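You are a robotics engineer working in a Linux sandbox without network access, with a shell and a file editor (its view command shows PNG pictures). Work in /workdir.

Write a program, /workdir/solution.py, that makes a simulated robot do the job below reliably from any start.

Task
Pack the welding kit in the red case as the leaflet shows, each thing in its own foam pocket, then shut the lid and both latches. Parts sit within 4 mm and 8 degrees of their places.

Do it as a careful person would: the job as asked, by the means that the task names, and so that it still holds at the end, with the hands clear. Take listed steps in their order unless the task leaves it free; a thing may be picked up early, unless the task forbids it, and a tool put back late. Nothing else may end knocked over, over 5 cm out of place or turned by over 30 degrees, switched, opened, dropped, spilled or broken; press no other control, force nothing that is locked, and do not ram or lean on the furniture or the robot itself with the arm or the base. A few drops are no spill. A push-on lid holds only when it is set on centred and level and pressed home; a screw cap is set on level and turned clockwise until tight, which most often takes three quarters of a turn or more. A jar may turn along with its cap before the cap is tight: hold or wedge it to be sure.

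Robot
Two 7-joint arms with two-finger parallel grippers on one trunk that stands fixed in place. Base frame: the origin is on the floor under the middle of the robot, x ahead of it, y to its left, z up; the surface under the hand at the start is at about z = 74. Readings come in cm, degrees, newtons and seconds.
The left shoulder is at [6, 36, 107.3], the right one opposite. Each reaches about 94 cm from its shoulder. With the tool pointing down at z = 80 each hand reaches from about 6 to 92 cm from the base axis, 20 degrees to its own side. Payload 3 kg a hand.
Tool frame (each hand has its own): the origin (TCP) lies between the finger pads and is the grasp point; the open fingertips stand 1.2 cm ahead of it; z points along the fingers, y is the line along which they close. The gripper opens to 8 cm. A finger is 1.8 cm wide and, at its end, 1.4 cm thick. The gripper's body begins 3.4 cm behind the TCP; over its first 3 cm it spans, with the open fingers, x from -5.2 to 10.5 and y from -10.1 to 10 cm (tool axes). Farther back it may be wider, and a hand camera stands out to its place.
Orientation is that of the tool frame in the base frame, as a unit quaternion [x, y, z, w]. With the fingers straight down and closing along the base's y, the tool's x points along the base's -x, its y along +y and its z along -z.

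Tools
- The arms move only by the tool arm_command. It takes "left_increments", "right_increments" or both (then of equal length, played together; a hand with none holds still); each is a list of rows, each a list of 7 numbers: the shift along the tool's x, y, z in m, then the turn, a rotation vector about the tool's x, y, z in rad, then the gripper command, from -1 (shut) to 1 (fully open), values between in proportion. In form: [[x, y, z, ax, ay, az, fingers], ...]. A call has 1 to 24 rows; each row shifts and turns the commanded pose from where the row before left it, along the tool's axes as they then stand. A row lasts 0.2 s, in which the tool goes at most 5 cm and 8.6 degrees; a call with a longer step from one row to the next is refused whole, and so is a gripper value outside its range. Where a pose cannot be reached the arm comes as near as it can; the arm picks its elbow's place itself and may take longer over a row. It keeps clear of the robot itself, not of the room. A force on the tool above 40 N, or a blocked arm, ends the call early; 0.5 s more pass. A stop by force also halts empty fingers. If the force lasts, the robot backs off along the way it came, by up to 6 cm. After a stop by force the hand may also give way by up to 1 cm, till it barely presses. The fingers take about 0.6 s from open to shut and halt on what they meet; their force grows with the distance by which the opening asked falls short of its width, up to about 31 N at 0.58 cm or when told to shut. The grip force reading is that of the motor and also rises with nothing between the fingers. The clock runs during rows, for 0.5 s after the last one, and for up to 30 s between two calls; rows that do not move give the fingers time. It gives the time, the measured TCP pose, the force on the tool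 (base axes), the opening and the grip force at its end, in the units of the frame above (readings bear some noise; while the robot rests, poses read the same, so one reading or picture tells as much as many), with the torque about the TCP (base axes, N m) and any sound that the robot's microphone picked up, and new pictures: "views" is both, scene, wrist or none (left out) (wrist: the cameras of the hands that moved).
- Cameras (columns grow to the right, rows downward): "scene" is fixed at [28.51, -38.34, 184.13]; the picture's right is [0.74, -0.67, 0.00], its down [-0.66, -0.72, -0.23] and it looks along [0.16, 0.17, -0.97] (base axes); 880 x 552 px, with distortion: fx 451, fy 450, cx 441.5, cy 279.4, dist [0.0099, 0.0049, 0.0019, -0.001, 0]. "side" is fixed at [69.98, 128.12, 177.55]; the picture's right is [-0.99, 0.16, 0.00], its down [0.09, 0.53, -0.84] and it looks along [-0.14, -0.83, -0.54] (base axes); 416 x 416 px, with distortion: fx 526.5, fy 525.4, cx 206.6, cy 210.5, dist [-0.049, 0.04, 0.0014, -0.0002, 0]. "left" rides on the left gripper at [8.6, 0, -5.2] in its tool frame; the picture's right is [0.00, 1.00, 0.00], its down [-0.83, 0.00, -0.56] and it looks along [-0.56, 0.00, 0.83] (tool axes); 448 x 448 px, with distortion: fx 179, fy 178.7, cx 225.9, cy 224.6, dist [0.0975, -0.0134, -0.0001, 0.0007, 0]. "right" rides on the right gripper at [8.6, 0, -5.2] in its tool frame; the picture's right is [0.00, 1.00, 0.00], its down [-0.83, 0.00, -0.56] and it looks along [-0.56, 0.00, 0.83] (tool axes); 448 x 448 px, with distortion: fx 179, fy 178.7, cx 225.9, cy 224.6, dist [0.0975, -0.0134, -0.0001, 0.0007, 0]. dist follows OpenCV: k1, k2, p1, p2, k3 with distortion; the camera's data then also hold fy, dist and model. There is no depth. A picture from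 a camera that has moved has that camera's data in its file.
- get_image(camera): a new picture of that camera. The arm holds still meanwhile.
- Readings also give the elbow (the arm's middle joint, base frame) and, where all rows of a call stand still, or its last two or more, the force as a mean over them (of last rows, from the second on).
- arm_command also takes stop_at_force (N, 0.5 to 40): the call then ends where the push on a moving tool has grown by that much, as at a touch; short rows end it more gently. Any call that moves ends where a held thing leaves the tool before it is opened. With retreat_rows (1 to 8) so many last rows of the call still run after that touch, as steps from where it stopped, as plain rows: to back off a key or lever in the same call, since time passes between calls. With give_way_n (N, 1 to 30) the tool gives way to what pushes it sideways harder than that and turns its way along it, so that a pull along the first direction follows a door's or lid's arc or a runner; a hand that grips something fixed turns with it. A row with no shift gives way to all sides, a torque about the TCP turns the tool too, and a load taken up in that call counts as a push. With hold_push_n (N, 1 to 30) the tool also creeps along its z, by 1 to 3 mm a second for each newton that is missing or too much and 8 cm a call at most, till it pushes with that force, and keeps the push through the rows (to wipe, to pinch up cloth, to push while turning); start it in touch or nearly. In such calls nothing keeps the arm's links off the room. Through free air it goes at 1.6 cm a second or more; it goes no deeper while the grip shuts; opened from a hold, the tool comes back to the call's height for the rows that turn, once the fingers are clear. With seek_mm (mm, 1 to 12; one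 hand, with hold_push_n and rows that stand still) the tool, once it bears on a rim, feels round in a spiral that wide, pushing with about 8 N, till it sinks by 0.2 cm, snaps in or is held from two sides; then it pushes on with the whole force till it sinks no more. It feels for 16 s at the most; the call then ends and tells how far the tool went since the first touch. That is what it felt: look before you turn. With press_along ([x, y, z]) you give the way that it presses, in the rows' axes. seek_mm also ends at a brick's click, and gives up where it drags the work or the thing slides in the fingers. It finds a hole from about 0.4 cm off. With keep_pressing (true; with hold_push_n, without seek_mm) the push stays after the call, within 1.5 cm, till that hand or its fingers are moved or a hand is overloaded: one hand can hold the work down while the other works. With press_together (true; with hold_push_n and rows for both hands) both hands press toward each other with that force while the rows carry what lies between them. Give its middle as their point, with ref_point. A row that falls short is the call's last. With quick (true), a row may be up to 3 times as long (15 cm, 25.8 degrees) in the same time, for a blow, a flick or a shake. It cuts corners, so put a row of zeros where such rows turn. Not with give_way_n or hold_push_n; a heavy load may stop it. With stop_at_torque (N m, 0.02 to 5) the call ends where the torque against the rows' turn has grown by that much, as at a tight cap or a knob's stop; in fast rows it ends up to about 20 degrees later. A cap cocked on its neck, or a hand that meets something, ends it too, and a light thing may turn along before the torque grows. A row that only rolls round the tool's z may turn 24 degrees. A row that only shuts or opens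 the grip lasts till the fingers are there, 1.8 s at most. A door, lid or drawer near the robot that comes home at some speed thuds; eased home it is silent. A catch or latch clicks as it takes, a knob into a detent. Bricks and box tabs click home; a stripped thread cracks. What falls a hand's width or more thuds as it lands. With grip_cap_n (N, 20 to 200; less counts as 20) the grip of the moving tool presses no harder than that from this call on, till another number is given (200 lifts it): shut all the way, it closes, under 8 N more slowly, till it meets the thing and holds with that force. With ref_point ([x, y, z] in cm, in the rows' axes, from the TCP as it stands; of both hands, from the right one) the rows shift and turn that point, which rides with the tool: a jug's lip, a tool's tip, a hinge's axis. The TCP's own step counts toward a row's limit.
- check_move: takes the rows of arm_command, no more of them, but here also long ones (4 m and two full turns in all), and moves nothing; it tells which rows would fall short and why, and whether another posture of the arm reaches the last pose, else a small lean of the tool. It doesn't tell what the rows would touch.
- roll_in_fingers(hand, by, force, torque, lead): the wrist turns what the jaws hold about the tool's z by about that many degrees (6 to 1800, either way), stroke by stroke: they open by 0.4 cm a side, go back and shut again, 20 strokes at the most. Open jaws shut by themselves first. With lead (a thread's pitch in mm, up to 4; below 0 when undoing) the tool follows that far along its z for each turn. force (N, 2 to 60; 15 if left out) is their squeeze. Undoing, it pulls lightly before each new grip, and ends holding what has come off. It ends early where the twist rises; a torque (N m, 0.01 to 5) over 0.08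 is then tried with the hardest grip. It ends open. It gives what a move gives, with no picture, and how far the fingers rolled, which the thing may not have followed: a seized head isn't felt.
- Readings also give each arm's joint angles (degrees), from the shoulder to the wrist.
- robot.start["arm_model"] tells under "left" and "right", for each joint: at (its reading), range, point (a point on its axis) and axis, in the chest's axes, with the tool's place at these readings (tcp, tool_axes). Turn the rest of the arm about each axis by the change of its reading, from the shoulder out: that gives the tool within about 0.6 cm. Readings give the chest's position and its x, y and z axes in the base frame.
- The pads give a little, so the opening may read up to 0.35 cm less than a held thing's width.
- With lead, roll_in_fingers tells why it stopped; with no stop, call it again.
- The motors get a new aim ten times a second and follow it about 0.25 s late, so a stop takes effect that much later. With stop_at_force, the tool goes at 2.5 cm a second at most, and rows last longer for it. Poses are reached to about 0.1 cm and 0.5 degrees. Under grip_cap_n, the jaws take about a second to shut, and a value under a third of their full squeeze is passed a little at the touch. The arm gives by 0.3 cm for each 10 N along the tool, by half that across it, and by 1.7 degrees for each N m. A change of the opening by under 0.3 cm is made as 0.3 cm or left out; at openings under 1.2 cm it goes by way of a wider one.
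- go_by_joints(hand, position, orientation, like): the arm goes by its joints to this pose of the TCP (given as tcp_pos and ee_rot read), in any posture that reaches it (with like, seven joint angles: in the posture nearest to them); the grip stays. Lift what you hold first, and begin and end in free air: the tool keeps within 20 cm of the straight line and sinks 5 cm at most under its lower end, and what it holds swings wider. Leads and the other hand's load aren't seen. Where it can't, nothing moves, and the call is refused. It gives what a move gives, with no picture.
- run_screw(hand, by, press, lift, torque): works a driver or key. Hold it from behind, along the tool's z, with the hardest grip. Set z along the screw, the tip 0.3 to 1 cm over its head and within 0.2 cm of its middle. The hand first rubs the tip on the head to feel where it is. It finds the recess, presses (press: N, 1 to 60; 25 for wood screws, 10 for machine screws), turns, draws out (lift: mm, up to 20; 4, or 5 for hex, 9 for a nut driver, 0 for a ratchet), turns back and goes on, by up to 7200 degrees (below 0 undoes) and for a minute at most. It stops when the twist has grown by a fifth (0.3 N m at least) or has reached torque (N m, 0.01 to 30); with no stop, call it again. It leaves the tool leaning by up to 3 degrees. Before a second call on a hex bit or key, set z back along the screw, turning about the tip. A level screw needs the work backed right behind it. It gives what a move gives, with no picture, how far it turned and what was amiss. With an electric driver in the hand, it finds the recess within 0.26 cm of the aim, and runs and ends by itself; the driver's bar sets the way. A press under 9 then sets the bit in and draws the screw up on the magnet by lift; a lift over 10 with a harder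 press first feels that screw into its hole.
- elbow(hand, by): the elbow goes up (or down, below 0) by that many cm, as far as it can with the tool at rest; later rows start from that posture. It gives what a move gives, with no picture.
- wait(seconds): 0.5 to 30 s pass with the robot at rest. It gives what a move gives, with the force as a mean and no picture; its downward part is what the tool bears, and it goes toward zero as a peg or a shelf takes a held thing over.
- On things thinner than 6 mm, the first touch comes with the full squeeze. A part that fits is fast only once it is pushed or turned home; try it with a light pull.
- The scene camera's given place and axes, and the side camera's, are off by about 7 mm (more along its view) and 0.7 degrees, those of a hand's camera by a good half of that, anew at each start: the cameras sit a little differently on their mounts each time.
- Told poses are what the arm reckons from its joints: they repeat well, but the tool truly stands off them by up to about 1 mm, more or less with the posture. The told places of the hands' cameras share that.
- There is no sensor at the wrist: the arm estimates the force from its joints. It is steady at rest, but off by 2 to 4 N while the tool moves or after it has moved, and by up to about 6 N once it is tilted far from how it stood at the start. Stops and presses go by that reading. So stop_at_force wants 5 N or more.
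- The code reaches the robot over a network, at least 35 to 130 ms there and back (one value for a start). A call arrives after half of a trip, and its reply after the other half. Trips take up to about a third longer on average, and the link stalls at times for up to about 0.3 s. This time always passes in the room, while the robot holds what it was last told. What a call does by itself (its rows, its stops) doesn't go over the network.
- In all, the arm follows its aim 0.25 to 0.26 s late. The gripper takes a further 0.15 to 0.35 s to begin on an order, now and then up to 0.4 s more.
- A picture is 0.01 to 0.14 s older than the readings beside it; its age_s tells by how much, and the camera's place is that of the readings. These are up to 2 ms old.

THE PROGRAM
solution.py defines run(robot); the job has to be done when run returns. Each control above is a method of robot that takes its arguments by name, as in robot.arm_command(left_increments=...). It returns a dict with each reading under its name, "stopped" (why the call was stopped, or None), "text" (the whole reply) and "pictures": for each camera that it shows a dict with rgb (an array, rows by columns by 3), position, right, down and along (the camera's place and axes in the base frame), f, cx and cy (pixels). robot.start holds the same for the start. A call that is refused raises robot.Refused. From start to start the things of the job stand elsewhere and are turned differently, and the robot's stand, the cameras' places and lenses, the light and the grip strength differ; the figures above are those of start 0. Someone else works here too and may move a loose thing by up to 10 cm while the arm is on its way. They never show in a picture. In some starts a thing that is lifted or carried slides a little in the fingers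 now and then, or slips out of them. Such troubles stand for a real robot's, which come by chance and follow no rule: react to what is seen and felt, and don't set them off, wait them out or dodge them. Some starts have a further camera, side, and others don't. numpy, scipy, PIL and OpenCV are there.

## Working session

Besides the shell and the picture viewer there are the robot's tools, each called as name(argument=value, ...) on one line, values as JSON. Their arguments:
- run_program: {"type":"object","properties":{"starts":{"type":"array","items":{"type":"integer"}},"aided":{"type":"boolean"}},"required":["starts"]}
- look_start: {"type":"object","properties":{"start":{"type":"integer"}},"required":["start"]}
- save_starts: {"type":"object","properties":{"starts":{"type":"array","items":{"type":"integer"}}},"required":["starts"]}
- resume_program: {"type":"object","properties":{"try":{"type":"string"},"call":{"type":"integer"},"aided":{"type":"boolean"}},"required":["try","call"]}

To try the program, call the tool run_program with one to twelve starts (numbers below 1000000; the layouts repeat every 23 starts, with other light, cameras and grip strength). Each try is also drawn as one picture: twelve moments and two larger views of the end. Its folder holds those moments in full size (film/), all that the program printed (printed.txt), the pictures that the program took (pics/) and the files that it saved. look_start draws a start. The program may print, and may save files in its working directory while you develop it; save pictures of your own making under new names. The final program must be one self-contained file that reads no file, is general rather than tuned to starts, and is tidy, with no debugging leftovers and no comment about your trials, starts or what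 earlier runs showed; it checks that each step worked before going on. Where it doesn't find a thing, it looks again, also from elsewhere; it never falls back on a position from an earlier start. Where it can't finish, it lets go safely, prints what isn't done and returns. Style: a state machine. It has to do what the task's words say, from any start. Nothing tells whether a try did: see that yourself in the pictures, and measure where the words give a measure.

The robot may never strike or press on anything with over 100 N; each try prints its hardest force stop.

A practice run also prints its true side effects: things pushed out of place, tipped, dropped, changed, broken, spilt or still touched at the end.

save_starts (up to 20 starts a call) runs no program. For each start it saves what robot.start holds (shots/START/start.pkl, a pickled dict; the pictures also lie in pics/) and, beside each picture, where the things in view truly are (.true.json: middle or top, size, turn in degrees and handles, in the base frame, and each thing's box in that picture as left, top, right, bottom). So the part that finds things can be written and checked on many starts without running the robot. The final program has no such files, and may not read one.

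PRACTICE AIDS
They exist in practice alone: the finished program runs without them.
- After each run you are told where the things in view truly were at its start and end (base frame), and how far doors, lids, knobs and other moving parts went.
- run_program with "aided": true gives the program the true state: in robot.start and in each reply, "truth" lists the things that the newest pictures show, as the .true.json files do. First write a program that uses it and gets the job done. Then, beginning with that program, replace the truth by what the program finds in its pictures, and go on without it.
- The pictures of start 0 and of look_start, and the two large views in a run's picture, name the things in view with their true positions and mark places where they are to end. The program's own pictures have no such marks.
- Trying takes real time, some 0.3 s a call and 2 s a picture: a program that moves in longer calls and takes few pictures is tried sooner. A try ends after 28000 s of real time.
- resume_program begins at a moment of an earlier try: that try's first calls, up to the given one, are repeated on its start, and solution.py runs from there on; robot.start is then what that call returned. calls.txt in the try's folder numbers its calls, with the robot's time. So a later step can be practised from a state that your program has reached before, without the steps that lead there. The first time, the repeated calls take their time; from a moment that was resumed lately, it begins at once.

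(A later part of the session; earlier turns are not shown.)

```bash
cd /workdir && ls && wc -l src/*.py dev/*.py && cat src/a_geometry.py
```

```text
dev
pics
runs
shots
solution.py
src
start0
tmp
  198 src/a_geometry.py
   99 src/b_models.py
  145 src/c_vision.py
  178 src/d_arm.py
   16 dev/e1.py
   42 dev/e2.py
   20 dev/e3.py
   17 dev/e4.py
   19 dev/e5.py
  128 dev/j1.py
   31 dev/j2.py
   40 dev/xlib.py
  933 total
"""Packs the pipe welding kit into its case, shuts the lid and closes both latches.

Lengths are in cm and angles in degrees. A frame is a 4 x 4 matrix. The case's frame lies in
the middle of the foam's top, with x toward the hinge and z up. A part's frame lies under its
middle as it stands in its pocket.
"""
import itertools
from dataclasses import dataclass, field, replace

import cv2
import numpy as np
from scipy import ndimage
from scipy.optimize import least_squares
from scipy.spatial.transform import Rotation


# ---------------------------------------------------------------------------- geometry

def frame(at=(0, 0, 0), turn=(0, 0, 0)):
    """The frame at a point, turned by a rotation vector."""
    result = np.eye(4)
    result[:3, :3] = cv2.Rodrigues(np.radians(np.asarray(turn, float)))[0]
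    result[:3, 3] = at
    return result


def shift(x=0.0, y=0.0, z=0.0):
    return frame((x, y, z))


def spin(x=0.0, y=0.0, z=0.0):
    return frame(turn=(x, y, z))


def inverse(pose):
    return np.linalg.inv(pose)


def carry(pose, points):
    return np.asarray(points, float) @ pose[:3, :3].T + pose[:3, 3]


def unit(vectors):
    return vectors / np.maximum(np.linalg.norm(vectors, axis=-1, keepdims=True), 1e-9)


def turn_of(pose):
    return Rotation.from_matrix(pose[:3, :3]).as_rotvec(degrees=True)


def heading(pose):
    return np.degrees(np.arctan2(pose[1, 0], pose[0, 0]))


def apart(a, b):
    """The distance and the angle between two frames."""
    return np.linalg.norm(a[:3, 3] - b[:3, 3]), np.linalg.norm(turn_of(inverse(a) @ b))


def turned(pose, turn):
    """The frame turned about its own origin by a rotation vector in the outer axes."""
    return frame(pose[:3, 3], turn) @ shift(*-pose[:3, 3]) @ pose


def turn_between(a, b):
    """The shortest rotation vector that takes the direction a to b."""
    axis = np.cross(a, b)
    return unit(axis) * np.degrees(np.arctan2(np.linalg.norm(axis), np.dot(a, b)))


def tool(at, yaw=0.0, lean=(0, 0, 0)):
    """A tool pose with the fingers down. At yaw 0 its camera is on the robot's side."""
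    return frame(at, lean) @ spin(z=yaw) @ spin(y=180)


def circle(count):
    angles = np.arange(count) * 2 * np.pi / count
    return np.c_[np.cos(angles), np.sin(angles), np.zeros(count)]


def spread(low, high, step):
    """The middles of equal stretches, none longer than step, from low to high."""
    count = max(1, int(np.ceil((high - low) / step)))
    return low + (np.arange(count) + 0.5) * (high - low) / count


@dataclass
class Solid:
    """A box, or a cylinder about its frame's z."""
    pose: np.ndarray
    half: np.ndarray
    round: bool = False
    colour: str = ""

    def moved(self, pose):
        return replace(self, pose=pose @ self.pose)

    def local(self, points):
        return (points - self.pose[:3, 3]) @ self.pose[:3, :3]

    def distance(self, points):
        local = np.abs(self.local(points))
        if self.round:
            local = np.stack([np.hypot(local[..., 0], local[..., 1]), local[..., 2]], -1)
        over = local - self.half[-local.shape[-1]:]
        return np.linalg.norm(np.maximum(over, 0), axis=-1) + np.minimum(over.max(-1), 0)

    def met(self, eye, points, grow=0.0):
        """Where each ray enters, as a share of the way from eye to its point, else infinity."""
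        start = self.local(eye)
        way = self.local(points) - start + 1e-9
        half = np.maximum(self.half + grow, 1e-3)
        a, b = (-half - start) / way, (half - start) / way
        enter, leave = np.minimum(a, b).max(-1), np.maximum(a, b).min(-1)
        if self.round:
            square = way[..., 0] ** 2 + way[..., 1] ** 2
            middle = -(way[..., :2] @ start[:2]) / square
            depth = middle ** 2 - (start[:2] @ start[:2] - half[0] ** 2) / square
            reach = np.sqrt(np.maximum(depth, 0))
            enter, leave = np.maximum(enter, middle - reach), np.minimum(leave, middle + reach)
        return np.where((enter < leave) & (leave > 0), enter, np.inf)

    def shell(self, step):
        """Points all over the surface."""
        lines = [np.linspace(-h, h, int(np.ceil(2 * h / step)) + 1) for h in self.half]
        if self.round:
            ring = circle(max(8, int(2 * np.pi * self.half[0] / step))) * self.half[0]
            points = np.vstack([ring + (0, 0, z) for z in lines[2]])
        else:
            points = np.stack(np.meshgrid(*lines), -1).reshape(-1, 3)
            points = points[np.isclose(np.abs(points), self.half).any(1)]
        return carry(self.pose, points)

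    def outline(self, eye, step):
        """Points on the outline as seen from eye: their places, tangents and outward ways."""
        eye, half, axes, found = self.local(eye), self.half, np.eye(3), []
        if self.round:
            ring = circle(max(12, int(2 * np.pi * half[0] / step)))
            side_seen = ring @ eye > half[0]
            for sign in (-1, 1):
                rim = ring[side_seen != (sign * eye[2] > half[2])]
                found.append((rim * half[0] + sign * half[2] * axes[2], np.cross(axes[2], rim),
                              rim + sign * axes[2]))
            off = np.hypot(eye[0], eye[1])
            for sign in (-1, 1) if off > half[0] else ():
                angle = np.arctan2(eye[1], eye[0]) + sign * np.arccos(half[0] / off)
                out = np.array([np.cos(angle), np.sin(angle), 0])
                points = out * half[0] + spread(-half[2], half[2], step)[:, None] * axes[2]
                found.append((points, points * 0 + axes[2], points * 0 + out))
        else:
            for k, a, b in itertools.product(range(3), (-1, 1), (-1, 1)):
                i, j = (k + 1) % 3, (k + 2) % 3
                if (a * eye[i] > half[i]) != (b * eye[j] > half[j]):
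                    out = a * axes[i] + b * axes[j]
                    points = out * half + spread(-half[k], half[k], step)[:, None] * axes[k]
                    found.append((points, points * 0 + axes[k], points * 0 + out))
        points, along, out = (np.vstack(column) for column in zip(*found or [np.zeros((3, 0, 3))]))
        return carry(self.pose, points), along @ self.pose[:3, :3].T, out @ self.pose[:3, :3].T


def box(x0, x1, y0, y1, z0, z1, colour=""):
    low, high = np.array([x0, y0, z0], float), np.array([x1, y1, z1], float)
    return Solid(frame((low + high) / 2), np.abs(high - low) / 2, False, colour)


def rod(start, end, radius, colour=""):
    start, end = np.asarray(start, float), np.asarray(end, float)
    half = np.array([radius, radius, np.linalg.norm(end - start) / 2])
    return Solid(frame((start + end) / 2, turn_between((0, 0, 1), end - start)), half, True, colour)


def disc(radius, z0, z1, colour="", x=0.0, y=0.0):
    return rod((x, y, z0), (x, y, z1), radius, colour)


def moved(pose, solids):
    return [solid.moved(pose) for solid in solids]


def clearance(solids, points, pads=0.0, enough=3.0):
    """For each row of points, its least distance from the solids less the points' pads."""
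    least = np.full(points.shape[:-1], enough + np.max(pads))
    flat = points.reshape(-1, 3)
    low, high = flat.min(0), flat.max(0)
    middle, extent = (low + high) / 2, (high - low) / 2 + enough + np.max(pads)
    for solid in solids:
        if (np.abs(solid.pose[:3, 3] - middle) < extent + np.abs(solid.pose[:3, :3]) @ solid.half).all():
            least = np.minimum(least, solid.distance(points))
    return np.minimum((least - pads).min(-1), enough)


def hidden(solids, eye, points, grow=0.0, share=1.0):
    """Which of the points the solids hide from the eye."""
    result = np.zeros(points.shape[:-1], bool)
    for solid in solids:
        result |= solid.met(eye, points, grow) < share
    return result
```

```bash
cd /workdir && cat src/b_models.py src/c_vision.py
```

```text
# ---------------------------------------------------------------------------- the hand

FINGERTIP = 1.2
FULL_OPENING = 8.0
CAMERA_AT = np.array([8.6, 0.0, -5.2])
CAMERA_SLANT = 34.0
PALM = [box(-2.1, 2.1, -10.1, 10.1, -6, -3.4), box(-3.1, 3.1, -10.1, 10.1, -10, -6),
        box(-5.2, -2, -1.5, 1.5, -8, -3.9)]
CAMERA_BODY = [box(7, 10.5, -1.8, 1.8, -7.5, -3.7), box(3, 7, -1, 1, -9, -6.5)]
WRIST = [disc(4.6, -27, -10), box(-3, 3, -9, 9, -14.5, -10)]


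def fingers(opening):
    sections = ((0.9, 1.4, -0.6, FINGERTIP), (1.0, 2.1, -2.0, -0.6), (1.05, 2.7, -3.4, -2.0))
    return [box(-width, width, side * opening / 2, side * (opening / 2 + thickness), back, front)
            for side in (-1, 1) for width, thickness, back, front in sections]


def cloud(*groups):
    """Points on groups of (solids, spacing, pad), and the room that each point asks for."""
    shells = [(solid.shell(step), pad) for solids, step, pad in groups for solid in solids]
    return (np.vstack([points for points, _ in shells]),
            np.concatenate([np.full(len(points), pad) for points, pad in shells]))


# ---------------------------------------------------------------------------- the case and the bench

BENCH_HEIGHT = 74.0
FOAM_HEIGHT = 2.18
RIM = 1.0
HINGE = (12.0, 0.0, RIM)
LID_OPEN = 105.0
LID_LOW = 30.0
LATCHES = (-11.0, 11.0)


def walls(z0, z1):
    return [box(-11.7, -11.3, -19.2, 19.2, z0, z1), box(11.3, 11.7, -19.2, 19.2, z0, z1),
            box(-11.7, 11.7, -19.2, -18.8, z0, z1), box(-11.7, 11.7, 18.8, 19.2, z0, z1)]


FOAM = box(-11.3, 11.3, -18.8, 18.8, -FOAM_HEIGHT, 0)
TRAY = walls(-FOAM_HEIGHT, RIM) + [box(-13.2, -11.7, -5.2, 5.2, -1.2, 0.2)]
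LID = walls(RIM, 4.8) + [box(-11.7, 11.7, -19.2, 19.2, 4.4, 4.8)]
FLAPS = [box(-17.3, -11.7, y - 1.5, y + 1.5, 2.2, 3.4) for y in LATCHES]

BENCH = box(-21.6, 47.6, -45.7, 150, -6, -FOAM_HEIGHT)
STAND = [box(26.2, 47.6, -25.5, 25.5, 16.2, 18), box(26.2, 47.6, -25.5, -23.7, -FOAM_HEIGHT, 18),
         box(26.2, 47.6, 23.7, 25.5, -FOAM_HEIGHT, 18)]
LEAFLET = box(0, 8, -22.5, 21, 0, 31).moved(shift(26.4, 0, 18.2) @ spin(y=31))
FURNITURE = STAND + [LEAFLET, box(-60, 50, -56, -45.7, -20, 100), box(47.6, 58, -50, 150, -20, 100),
                     box(14, 47.6, 49, 66, -FOAM_HEIGHT, 5.5), box(13, 47.6, 64, 110, -FOAM_HEIGHT, 9),
                     box(24, 47.6, 60, 110, 9, 45)]


def lid_frame(angle):
    """How the lid is moved from shut when it stands open by an angle."""
    return frame(HINGE, (0, angle, 0)) @ inverse(frame(HINGE))


def polygon_edges(corners, step=0.3):
    """Points along a clockwise polygon: their places, tangents and outward ways."""
    corners = np.c_[corners, np.zeros(len(corners))]
    points, along = [], []
    for a, b in zip(corners, np.roll(corners, -1, 0)):
        length = np.linalg.norm(b - a)
        if length > 0.8:
            points.append(a + spread(0.15, length - 0.15, step)[:, None] * unit(b - a))
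            along.append(points[-1] * 0 + unit(b - a))
    return np.vstack(points), np.vstack(along), np.cross((0, 0, 1), np.vstack(along))


def oblong_edges(x0, x1, y0, y1):
    return polygon_edges([(x1, y1), (x1, y0), (x0, y0), (x0, y1)])


def circle_edges(x, y, radius, z=0.0):
    ring = circle(max(12, int(radius * 20)))
    return ring * radius + (x, y, z), np.cross((0, 0, 1), ring), ring


def joined(edge_sets):
    return tuple(np.vstack(column) for column in zip(*edge_sets))


ROUND_POCKETS = [(2.98, 16.055, 1.5), (2.98, 12.25, 1.5), (-3.23, 15.845, 1.638), (-3.23, 10.54, 1.94),
                 (-3.225, 4.433, 2.343), (-8.632, 15.84, 1.638), (-8.632, 10.535, 1.94), (-8.627, 4.433, 2.343),
                 (2.185, -12.785, .39), (2.185, -14.988, .39), (2.185, -17.19, .39)]
POCKET_EDGES = [circle_edges(*pocket) for pocket in ROUND_POCKETS] + [
    oblong_edges(-10.71, -.54, -1.85, -.08), oblong_edges(-3.085, -.96, -12.335, -4.21),
    oblong_edges(-9.88, -7.755, -12.335, -4.21), oblong_edges(5.01, 10.18, -17.58, -12.4),
    polygon_edges([(-1.74, -15.39), (-1.74, -17.16), (-9.09, -17.16), (-9.09, -15.39), (-5.88, -15.39),
                   (-5.88, -4.87), (-4.99, -4.87), (-4.99, -15.39)]),
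    polygon_edges([(9.9, 18.22), (9.9, 11.07), (10.41, 11.07), (10.41, 8.95), (10.81, 8.95), (10.81, 3.9),
                   (9.92, 3.9), (9.92, -7.86), (8.86, -7.86), (8.86, -11.26), (3.51, -11.26), (3.51, -9.76),
                   (.46, -9.76), (.46, 2.91), (3.81, 2.91), (3.81, -7.78), (6.05, -7.78), (6.05, 3.9),
                   (.19, 3.9), (.19, 10.33), (5.56, 10.33), (5.56, 11.07), (6.07, 11.07), (6.07, 18.22)])]


# ---------------------------------------------------------------------------- pictures

DARKER = np.array([1, 1, 1]) / 3
REDDER = np.array([-1, 0.5, 0.5])


class View:
    """A picture, balanced so that the grey of the bench is about 1, with its camera."""

    def __init__(self, picture, arm=None, cover=()):
        axes = np.array([picture["right"], picture["down"], picture["along"]], float).T
        self.told = frame(picture["position"], Rotation.from_matrix(axes).as_rotvec(degrees=True))
        self.focal = np.array([picture["f"], picture.get("fy", picture["f"])], float)
        self.centre = np.array([picture["cx"], picture["cy"]], float)
        self.lens = picture.get("dist", [0] * 5)
        self.arm, self.cover = arm, list(cover)
        image = np.asarray(picture["rgb"], np.float32)
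        pixels = image[:image.shape[0] * 3 // 5:4, ::4].reshape(-1, 3)
        plain = pixels[(np.ptp(pixels, axis=1) < 0.3 * pixels.max(1)) & (pixels.max(1) > 50)]
        self.image = cv2.GaussianBlur(image / np.median(plain if len(plain) > 50 else pixels + 1, 0), (0, 0), 0.6)

    @property
    def pose(self):
        return self.told @ self.arm.mount if self.arm else self.told

    @property
    def eye(self):
        return self.pose[:3, 3]

    def project(self, points, pose=None):
        pose = self.pose if pose is None else pose
        local = (points - pose[:3, 3]) @ pose[:3, :3]
        x, y = np.moveaxis(np.clip(local[..., :2] / np.maximum(local[..., 2:], 1e-3), -1.6, 1.6), -1, 0)
        k1, k2, p1, p2, k3 = self.lens
        r = x * x + y * y
        gain = 1 + r * (k1 + r * (k2 + r * k3))
        bent = [x * gain + 2 * p1 * x * y + p2 * (r + 2 * x * x), y * gain + 2 * p2 * x * y + p1 * (r + 2 * y * y)]
        return np.stack(bent, -1) * self.focal + self.centre

    def sample(self, pixels):
        pixels = pixels.astype(np.float32)
        return cv2.remap(self.image, pixels[..., 0], pixels[..., 1], cv2.INTER_CUBIC, None, cv2.BORDER_REPLICATE)

    def sees(self, points, solids=(), grow=0.15):
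        pixels = self.project(points)
        inside = ((pixels > 5) & (pixels < np.array(self.image.shape[1::-1]) - 6)).all(-1)
        inside &= (points - self.eye) @ self.pose[:3, 2] > 2
        inside[inside] = ~(hidden(self.cover, self.eye, points[inside], 0.3)
                           | hidden(solids, self.eye, points[inside], grow))
        return inside

    def edges(self, points, along, out, contrast, reach):
        """Looks across each model edge, up to reach pixels, for the strongest step of colour.

        The step's strength is contrast times the colour outside less the colour inside.
        Gives where it lies, the way across the edge and its strength (0 if there is none).
        """
        pixels = self.project(points)
        tangent = unit(self.project(points + 0.01 * along) - pixels)
        across = tangent[:, ::-1] * (1, -1)
        across *= np.sign(((self.project(points + 0.01 * out) - pixels) * across).sum(1, keepdims=True) + 1e-12)
        offsets = np.arange(-round(reach * 4) - 4, round(reach * 4) + 5) / 4
        lines = pixels[:, None] + offsets[:, None] * across[:, None]
        colours = sum(self.sample(lines + side * tangent[:, None]) for side in (-1, 0, 1)) / 3
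        steps = ((colours[:, 6:] - colours[:, :-6]) * np.reshape(contrast, (-1, 1, 3))).sum(-1)
        best, rows = steps[:, 1:-1].argmax(1) + 1, np.arange(len(points))
        before, peak, after = (steps[rows, best + k] for k in (-1, 0, 1))
        found = (peak >= before) & (peak >= after) & (peak > 0.025)
        offset = offsets[best + 3] + np.where(found, (after - before) / (8 * (2 * peak - before - after) + 1e-9), 0)
        return pixels + offset[:, None] * across, across, peak * found


def adjust(misses, start, doubt, scale):
    """The values near zero, within their doubt, that make the misses (pixels) small; outliers count little."""
    values, doubt = np.array(start, float), np.asarray(doubt, float)
    for _ in range(3):
        miss = misses(values)
        slopes = np.stack([(misses(values + step) - miss) / 1e-3 for step in np.eye(len(values)) * 1e-3], 1)
        weighted = slopes.T / (1 + (miss / scale) ** 2) ** 2 / 0.25
        values -= np.linalg.solve(weighted @ slopes + np.diag(doubt ** -2), weighted @ miss + values / doubt ** 2)
    return values


def plane_points(pose, xs, ys, z):
    return carry(pose, np.stack([*np.meshgrid(xs, ys), np.full((len(ys), len(xs)), z)], -1))


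def redness(colours):
    red, green, blue = np.moveaxis(colours, -1, 0)
    return np.clip(((red - np.maximum(green, blue)) / (red + 0.1) - 0.25) * 5, 0, 1) * (green < 1.4 * blue + 0.05)


def spot_case(view):
    """The case's frame, roughly, from its red rim; and how well that matches, up to 1."""
    cell = 0.3
    xs, ys = np.arange(0, 100, cell), np.arange(-80, 50, cell)
    points = plane_points(np.eye(4), xs, ys, BENCH_HEIGHT + FOAM_HEIGHT + RIM)
    red = (redness(view.sample(view.project(points))) * view.sees(points)).astype(np.float32)
    span = np.arange(-90, 91) * cell
    best = (-np.inf, None)
    for yaw in np.arange(-45, 46, 1.5):
        local = np.abs(plane_points(spin(z=-yaw), span, span, 0))
        inset = np.minimum(11.5 - local[..., 0], 19 - local[..., 1])
        rim, within = np.abs(inset) < 0.3, (inset > 1.2) & (inset < 3)
        match = cv2.filter2D(red, -1, (rim / rim.sum() - within / within.sum()).astype(np.float32),
                             borderType=cv2.BORDER_CONSTANT)
        row, column = np.unravel_index(match.argmax(), match.shape)
        if match.max() > best[0]:
            best = match.max(), frame((xs[column], ys[row], BENCH_HEIGHT + FOAM_HEIGHT), (0, 0, yaw))
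    return best[1], best[0]


def fit_foam(views, case, edges, solids, reaches, arm=None):
    """Fits the case's frame, and the mount of the arm's camera if one is given, to the pockets' edges.

    Gives the frame and the share of the edges in view that agree with it.
    """
    points, along, out = edges
    base = frame((*case[:2, 3], BENCH_HEIGHT + FOAM_HEIGHT), (0, 0, heading(case)))
    doubt = [1, 1, 0.01, 0.03, 0.03, 2] + ([0.2] * 3 + [0.3] * 3 if arm else [])
    values = np.r_[np.zeros(6), np.r_[arm.mount[:3, 3], turn_of(arm.mount)] if arm else []]
    for reach in reaches:
        case, matches = base @ frame(values[:3], values[3:6]), []
        for view in views:
            seen = np.flatnonzero(view.sees(carry(case, points), solids))
            if len(seen):
                matches.append((view, points[seen], *view.edges(
                    carry(case, points[seen]), along[seen] @ case[:3, :3].T, out[seen] @ case[:3, :3].T,
                    DARKER, reach)))
        if not matches:
            return base, 0.0

        def misses(v):
            pose = base @ frame(v[:3], v[3:6])
            return np.concatenate([
                np.where(strength > 0, ((view.project(carry(pose, model), view.told @ frame(v[6:9], v[9:]) if arm
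                                                      else None) - found) * across).sum(1), 99)
                for view, model, found, across, strength in matches])

        values = adjust(misses, values, doubt, max(0.6, reach / 2))
        if arm:
            arm.mount = frame(values[6:9], values[9:])
    return base @ frame(values[:3], values[3:6]), np.mean(np.abs(misses(values)) < 0.6)
```

```bash
cd /workdir && cat src/d_arm.py dev/j1.py
```

```text
# ---------------------------------------------------------------------------- the arms

class Setback(Exception):
    """A step did not work out as planned."""


@dataclass
class Load:
    """A part in the fingers, with its frame in the tool's."""
    part: object
    pose: np.ndarray

    @property
    def solids(self):
        return moved(self.pose, self.part.kind.solids)


class Arm:
    """One arm: its readings, its kinematics with the elbow up, and its moves."""

    BODY = cloud((PALM + CAMERA_BODY, 1.6, 0.5), (WRIST, 2.5, 1.0))
    ELBOW_PLAY = np.array([0.5, 0.5, 1, 1, 1.5, 2, 2, 2, 2, 2, 1])
    JOINT_MARGINS = np.array([[10, -10], [8, -8], [0, 0], [32, -7], [20, -20], [47, 0], [12, -12]])

    def __init__(self, robot, side):
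        self.robot, self.side = robot, side
        model = robot.start["arm_model"][side]
        chest = frame(robot.start["chest position"])
        chest[:3, :3] = np.transpose(robot.start["chest axes"])
        self.rest_angles = np.array(model["at"], float)
        self.limits = np.array(model["range"], float) + self.JOINT_MARGINS
        self.pivots = carry(chest, model["point"])
        self.axes = unit(np.array(model["axis"]) @ chest[:3, :3].T)
        self.shoulder, self.sense = self.pivots[0], np.sign(self.axes[0, 2])
        self.mount = np.eye(4)
        self.load = None
        self.read(robot.start)
        self.rest_pose = self.aim = self.pose
        self.opening = min(self.width, FULL_OPENING)

    def read(self, reply):
        self.reply = reply
        self.pose = frame(reply[self.side + "_tcp_pos"],
                          Rotation.from_quat(reply[self.side + "_ee_rot"]).as_rotvec(degrees=True))
        self.width = reply[self.side + "_width"]
        self.force = np.array(reply[self.side + "_contact_force"], float)
        self.angles = np.array(reply[self.side + "_joint angles"], float)

    # Kinematics

    def chain(self, angles):
        """The joints' points and axes and the tool's pose, for each row of joint angles."""
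        motion = np.tile(np.eye(4), (len(angles), 1, 1))
        pivots, axes = [], []
        for pivot, axis, change in zip(self.pivots, self.axes, np.radians(angles - self.rest_angles).T):
            pivots.append(motion[:, :3, :3] @ pivot + motion[:, :3, 3])
            axes.append(motion[:, :3, :3] @ axis)
            step = np.tile(np.eye(4), (len(angles), 1, 1))
            step[:, :3, :3] = Rotation.from_rotvec(change[:, None] * axis).as_matrix()
            step[:, :3, 3] = pivot - step[:, :3, :3] @ pivot
            motion = motion @ step
        return np.stack(pivots, 1), np.stack(axes, 1), motion @ self.rest_pose

    def bearing(self, pose):
        return np.degrees(np.arctan2(pose[1, 3] - self.shoulder[1], pose[0, 3] - self.shoulder[0]))

    def split(self, pose):
        """A tool pose as place, yaw and lean, with the yaw inside the last joint's range."""
        lean = turn_between((0, 0, -1), pose[:3, 2])
        middle = self.bearing(pose) - self.sense * self.limits[6].mean()
        yaw = middle + (heading(frame(turn=-lean) @ pose) - middle) % 360 - 180
        return np.r_[pose[:3, 3], yaw, lean]

    def between(self, start, goal, step, turn):
        """Poses from start (left out) to goal, at most step and turn apart."""
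        a, b = self.split(start), self.split(goal)
        angle = abs(b[3] - a[3]) + np.linalg.norm(b[4:] - a[4:])
        count = max(1, int(np.ceil(max(np.linalg.norm(b[:3] - a[:3]) / step, angle / turn) - 1e-6)))
        return [tool(v[:3], v[3], v[4:]) for v in np.linspace(a, b, count + 1)[1:]]

    def postures(self, poses):
        """The joint angles for each pose, and whether the arm reaches it well inside its ranges."""
        angles = np.array([[self.sense * self.bearing(pose), 0, 0, 125, 0, 55,
                            self.sense * (self.bearing(pose) - self.split(pose)[3])] for pose in poses])
        poses, free = np.array(poses), [0, 1, 3, 4, 5, 6]
        for _ in range(12):
            pivots, axes, reached = self.chain(angles)
            twist = Rotation.from_matrix(poses[:, :3, :3] @ reached[:, :3, :3].transpose(0, 2, 1)).as_rotvec()
            miss = np.c_[(poses - reached)[:, :3, 3] / 30, twist]
            slopes = np.concatenate([np.cross(axes, reached[:, None, :3, 3] - pivots) / 30, axes], 2)[:, free]
            change = np.linalg.solve(slopes @ slopes.transpose(0, 2, 1) + 1e-3 * np.eye(6), slopes @ miss[..., None])
            angles[:, free] += np.degrees(np.clip(change[..., 0], -0.5, 0.5))
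        inside = ((angles >= self.limits[:, 0]) & (angles <= self.limits[:, 1])).all(1)
        return angles, inside & (np.abs(miss).max(1) < 0.004)

    def links(self, angles):
        """Balls that cover the links: their middles for each row of joint angles, and their radii."""
        pivots, axes, _ = self.chain(angles)
        wrist, inward, back = pivots[:, 5], axes[:, 5] * self.sense, unit(pivots[:, 3] - pivots[:, 5])
        back = axes[:, 4] * np.sign((axes[:, 4] * back).sum(1, keepdims=True))
        balls = [(wrist + along * back + aside * inward, radius) for along, aside, radius in (
            (0, 1, 5.5), (0, 7.5, 5.8), (7, 7.5, 5.5), (14, 5, 6.5), (21, 1.5, 7), (29, 0, 7), (36, 0, 7.5))]
        balls += [(pivots[:, 3] + aside * axes[:, 3], 7.5) for aside in (-5, 5)]
        balls += [(pivots[:, 2], 7.5), ((pivots[:, 2] + pivots[:, 0]) / 2, 7)]
        return np.stack([middle for middle, _ in balls], 1), np.array([radius for _, radius in balls])

    def room(self, poses, solids, opening=None, load=None, enough=3.0):
        """How much room the arm has to spare at each pose; below zero if it touches or cannot reach."""
        angles, reachable = self.postures(poses)
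        spare = np.full(len(poses), -9.0)
        if reachable.any():
            middles, radii = self.links(angles[reachable])
            spare[reachable] = clearance(solids, middles, radii + self.ELBOW_PLAY, enough)
        tips = [(fingers(self.opening if opening is None else opening), 0.7, 0.0)]
        for points, pads in (self.BODY, cloud(*tips, *([(load.solids, 1.0, 0.3)] if load else []))):
            free = spare > 0
            if free.any():
                at = np.array(poses)[free]
                spare[free] = np.minimum(spare[free], clearance(
                    solids, points @ at[:, :3, :3].transpose(0, 2, 1) + at[:, None, :3, 3], pads, enough))
        return spare

    def solids(self, pose=None):
        """The arm as an obstacle, where it is or with its tool at a pose."""
        middles, radii = self.links(self.angles[None] if pose is None else self.postures([pose])[0])
        return (moved(self.pose if pose is None else pose, PALM + CAMERA_BODY + WRIST + fingers(self.width))
                + [disc(r, -0.8 * r, 0.8 * r).moved(frame(middle)) for middle, r in zip(middles[0], radii)]
                + [disc(12, -35, 8).moved(frame(self.shoulder))])

    # Moves

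    def command(self, rows, **options):
        self.read(self.robot.arm_command(**{self.side + "_increments": rows}, **options))
        return self.reply["stopped"]

    def row(self, step=np.eye(4)):
        return [*map(float, step[:3, 3] / 100), *map(float, np.radians(turn_of(step))),
                float(np.clip(2 * self.opening / FULL_OPENING - 1, -1, 1))]

    def travel(self, goals, step=4.0, turn=8.0, **options):
        """Goes through the poses. Gives why it was stopped, if it was."""
        poses = [self.aim]
        for goal in goals:
            poses += self.between(poses[-1], goal, step, turn)
        rows = [self.row(inverse(a) @ b) for a, b in zip(poses, poses[1:])]
        for first in range(0, len(rows), 24):
            if self.command(rows[first:first + 24], **options):
                self.aim = self.pose
                return self.reply["stopped"]
        self.aim = poses[-1]
        return None

    def move(self, *goals, **options):
        """Goes through the poses in free air."""
        stopped = self.travel(goals, **options)
        distance, angle = apart(self.pose, self.aim)
        if stopped or distance > 1.5 or angle > 5:
            self.aim = self.pose
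            raise Setback(f"the {self.side} arm did not get through ({stopped or 'out of reach'})")

    def right_elbow(self, tolerance):
        """Brings the elbow back up if it has drifted aside. The hand needs some room for that."""
        angles, reachable = self.postures([self.aim])
        planned, actual = (self.links(a)[0][0] for a in (angles, self.angles[None]))
        if reachable[0] and np.linalg.norm(planned - actual, axis=1).max() > tolerance:
            self.read(self.robot.go_by_joints(
                hand=self.side, position=self.aim[:3, 3].tolist(), like=angles[0].tolist(),
                orientation=Rotation.from_matrix(self.aim[:3, :3]).as_quat().tolist()))

    def grip(self, opening, squeeze=None):
        self.opening = float(np.clip(opening, 0, FULL_OPENING))
        self.command([self.row()] * 4, **({"grip_cap_n": squeeze} if squeeze else {}))

    def look(self):
        self.command([self.row()], views="wrist")
        return View(self.reply["pictures"][self.side], self, moved(self.pose, PALM + fingers(self.width)))


class Job:
    def __init__(self, robot):
        self.robot = robot
        self.arms = [Arm(robot, "right"), Arm(robot, "left")]
        self.case = self.bench = None
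        self.lid = LID_OPEN

    def other(self, arm):
        return self.arms[arm is self.arms[0]]

    def scenery(self, lid=None):
        lid = lid_frame(self.lid if lid is None else lid)
        return moved(self.bench, [BENCH] + FURNITURE) + moved(self.case, [FOAM] + TRAY + moved(lid, LID + FLAPS))

    def obstacles(self, arm):
        return self.scenery() + self.other(arm).solids() + moved(self.bench,[box(-22,47,-45,60,-2,1.7),box(-20,20,-45,-25,-2,4)])

    def parking(self, arm):
        return tool(arm.shoulder + (32, 0, 20))

    def route(self, arm, goal):
        start, solids = arm.aim, self.obstacles(arm)
        a, b = arm.split(start), arm.split(goal)
        lane = self.case[0, 3] - 6
        options = [[b]]
        for height in (max(a[2], b[2]), max(a[2], b[2]) + 8, 112, 125):
            up, down = (np.r_[v[:2], max(height, v[2]), v[3:]] for v in (a, b))
            near, far = (np.r_[min(v[0], lane), v[1:]] for v in (up, down))
            options += [[up, down, b], [up, b], [down, b], [up, near, far, down, b], [up, np.r_[up[:3], b[3:]], down, b],
                        [up, np.r_[down[:3], a[3:]], down, b]]
        need = min(1.0, *(arm.room([start, goal], solids, load=arm.load) - 0.1))
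        for option in options:
            stops = [tool(v[:3], v[3], v[4:]) for v in option]
            poses = [pose for p, q in zip([start] + stops, stops) for pose in arm.between(p, q, 2.5, 10)]
            if arm.room(poses, solids, load=arm.load).min() >= need:
                return stops
        raise Setback("no way")

    def go(self, arm, goal):
        stops = self.route(arm, goal)
        poses = [pose for p, q in zip([arm.aim] + stops, stops) for pose in arm.between(p, q, 4, 8)]
        room = arm.room(poses, self.obstacles(arm), load=arm.load)
        for k in range(0, len(poses), 8):
            arm.move(*poses[k:k + 8])
            an=arm.postures([arm.aim])[0]; dr=np.linalg.norm(arm.links(an)[0]-arm.links(arm.angles[None])[0],axis=2).max()
            if dr>3: print('drift',round(dr,1),arm.side,arm.split(arm.aim).round(0),arm.angles)
            if room[k:k + 8][-1] > 2: arm.right_elbow(3)

    def viewpoint(self, arms, target, distance, yaws=range(-180, 180, 30), slant=0):
        best = []
        for arm in arms:
            poses, costs = [], []
            now = arm.split(arm.aim)
            for yaw, tilt, up, far in itertools.product(yaws, (0, 15, -15), (0, 15, 30), (1, 1.3)):
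                pose = tool((0, 0, 0), yaw) @ spin(y=tilt)
                way = (pose @ spin(y=up - CAMERA_SLANT))[:3, 2]
                pose[:3, 3] = target - way * distance * far - pose[:3, :3] @ CAMERA_AT
                poses.append(pose)
                costs.append(abs(CAMERA_SLANT - up - tilt - slant) + abs(tilt) * 0.4 + (far - 1) * 60 + up * 0.1
                             + abs(arm.split(pose)[3] - now[3]) * 0.06 + abs(yaw) * 0.03)
            solids = self.obstacles(arm)
            room = arm.room(poses, solids)
            for pose, cost, spare in zip(poses, costs, room):
                if spare > 1.5 and not hidden(self.scenery(), carry(pose, CAMERA_AT), target[None] + (0, 0, 1)).any():
                    best.append((cost + np.linalg.norm(target - arm.shoulder) * 0.3, arm, pose))
        if not best:
            raise Setback("no view")
        return min(best, key=lambda option: option[0])[1:]

    def use(self, arm):
        other = self.other(arm)
        if not getattr(other,'busy',False) and apart(other.aim, self.parking(other))[0] > 1:
            self.go(other, self.parking(other))

    def look_at(self, arms, target, distance, **k):
        for a in self.arms:
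            if a not in arms: self.use(self.other(a))
        arm, pose = self.viewpoint(arms, target, distance, **k)
        self.use(arm)
        self.go(arm, pose)
        v = arm.look(); keep(v, target=target, lid=self.lid)
        if 0:print('look',arm.side,arm.split(pose).round(0),arm.angles,np.round(apart(arm.pose,arm.aim),2))
        return v

LOG=[]
def keep(v,**k):
    LOG.append(dict(side=v.arm.side,pic={a:b for a,b in v.arm.reply['pictures'][v.arm.side].items()},tool=v.arm.pose,width=v.arm.width,truth=v.arm.reply.get('truth'),**k))

MODE=lambda job:'left' if job.case[0,3]<50 else 'right'
def run(robot):
    np.set_printoptions(suppress=True)
    import pickle,time
    job = Job(robot); right,left=job.arms
    try:
        for arm in job.arms:
            arm.move(shift(z=max(0,122-arm.aim[2,3]))@arm.aim, job.parking(arm))
        right.move(tool((40,-18,120))@spin(y=10))
        v=right.look(); keep(v,target=None,lid=105)
        job.case,score=spot_case(v); print('spot',job.case[:3,3],heading(job.case),score)
        edges=joined(POCKET_EDGES)
        job.case,score=fit_foam([v],job.case,edges,[],(5,4,3,2,1.5)); print('fit',job.case[:3,3],heading(job.case),score)
        job.bench=job.case.copy()
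        for arm,y in ((right,-4),(left,6)):
            views=[]
            for dist,yaws,slant,x in ((32,[0],10,-2),(22,[90,60],10,-3),(20,[-90,-60],10,-3),(16,[0,30,-30],30,-3),(16,[0,30,-30],0,-3),(17,[90,60],34,-3),(17,[-90,-60],34,-3)):
                try: views.append(job.look_at([arm],carry(job.case,(x,y,0)),dist,yaws=yaws,slant=slant))
                except Setback as e: print('skip',e); continue
                t=time.process_time()
                job.case,score=fit_foam(views,job.case,edges,[],(8,6,5,4,3,2,1.5),arm)
                print(job.case[:3,3].round(3),round(heading(job.case),2),round(score,2),arm.mount[:3,3].round(3),turn_of(arm.mount).round(2),round(time.process_time()-t,1))
        T=robot.start['truth']; W=[t for t in T if 'weld' in t['name']][0]
        todo=[]; seen=set()
        for t in T:
            p=carry(inverse(job.case),t['centre'])
            if (p[0]>12 and abs(p[1])<30) or t['name'] in seen: continue
            seen.add(t['name'])
            if MODE(job)=='left' and (p[1]>-20): todo.append(np.array(t['centre']))
            if MODE(job)=='right' and p[1]<-20 and t is not W: todo.append(np.array(t['centre']))
        if MODE(job)=='right':
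            todo+=[carry(frame(W['centre'],(0,0,W['yaw'])),(x,0,0)) for x in (-9,-3,7)]+[carry(job.case,(22,-32,-1))]
        for p in todo:
            arms=[right] if carry(inverse(job.case),p)[1]<0 else [left]
            for slant,yaws,dist in ((0,range(-180,180,30),13),(34,(-30,0,30,150,180),14),(40,(60,90,120,-60,-90,-120),14)):
                try: job.look_at(arms,p,dist,yaws=yaws,slant=slant)
                except Setback as e: print('skip',p,e)
    finally:
        pickle.dump(dict(log=LOG,case=job.case,mounts={a.side:a.mount for a in job.arms}),open('log.pkl','wb'))
```

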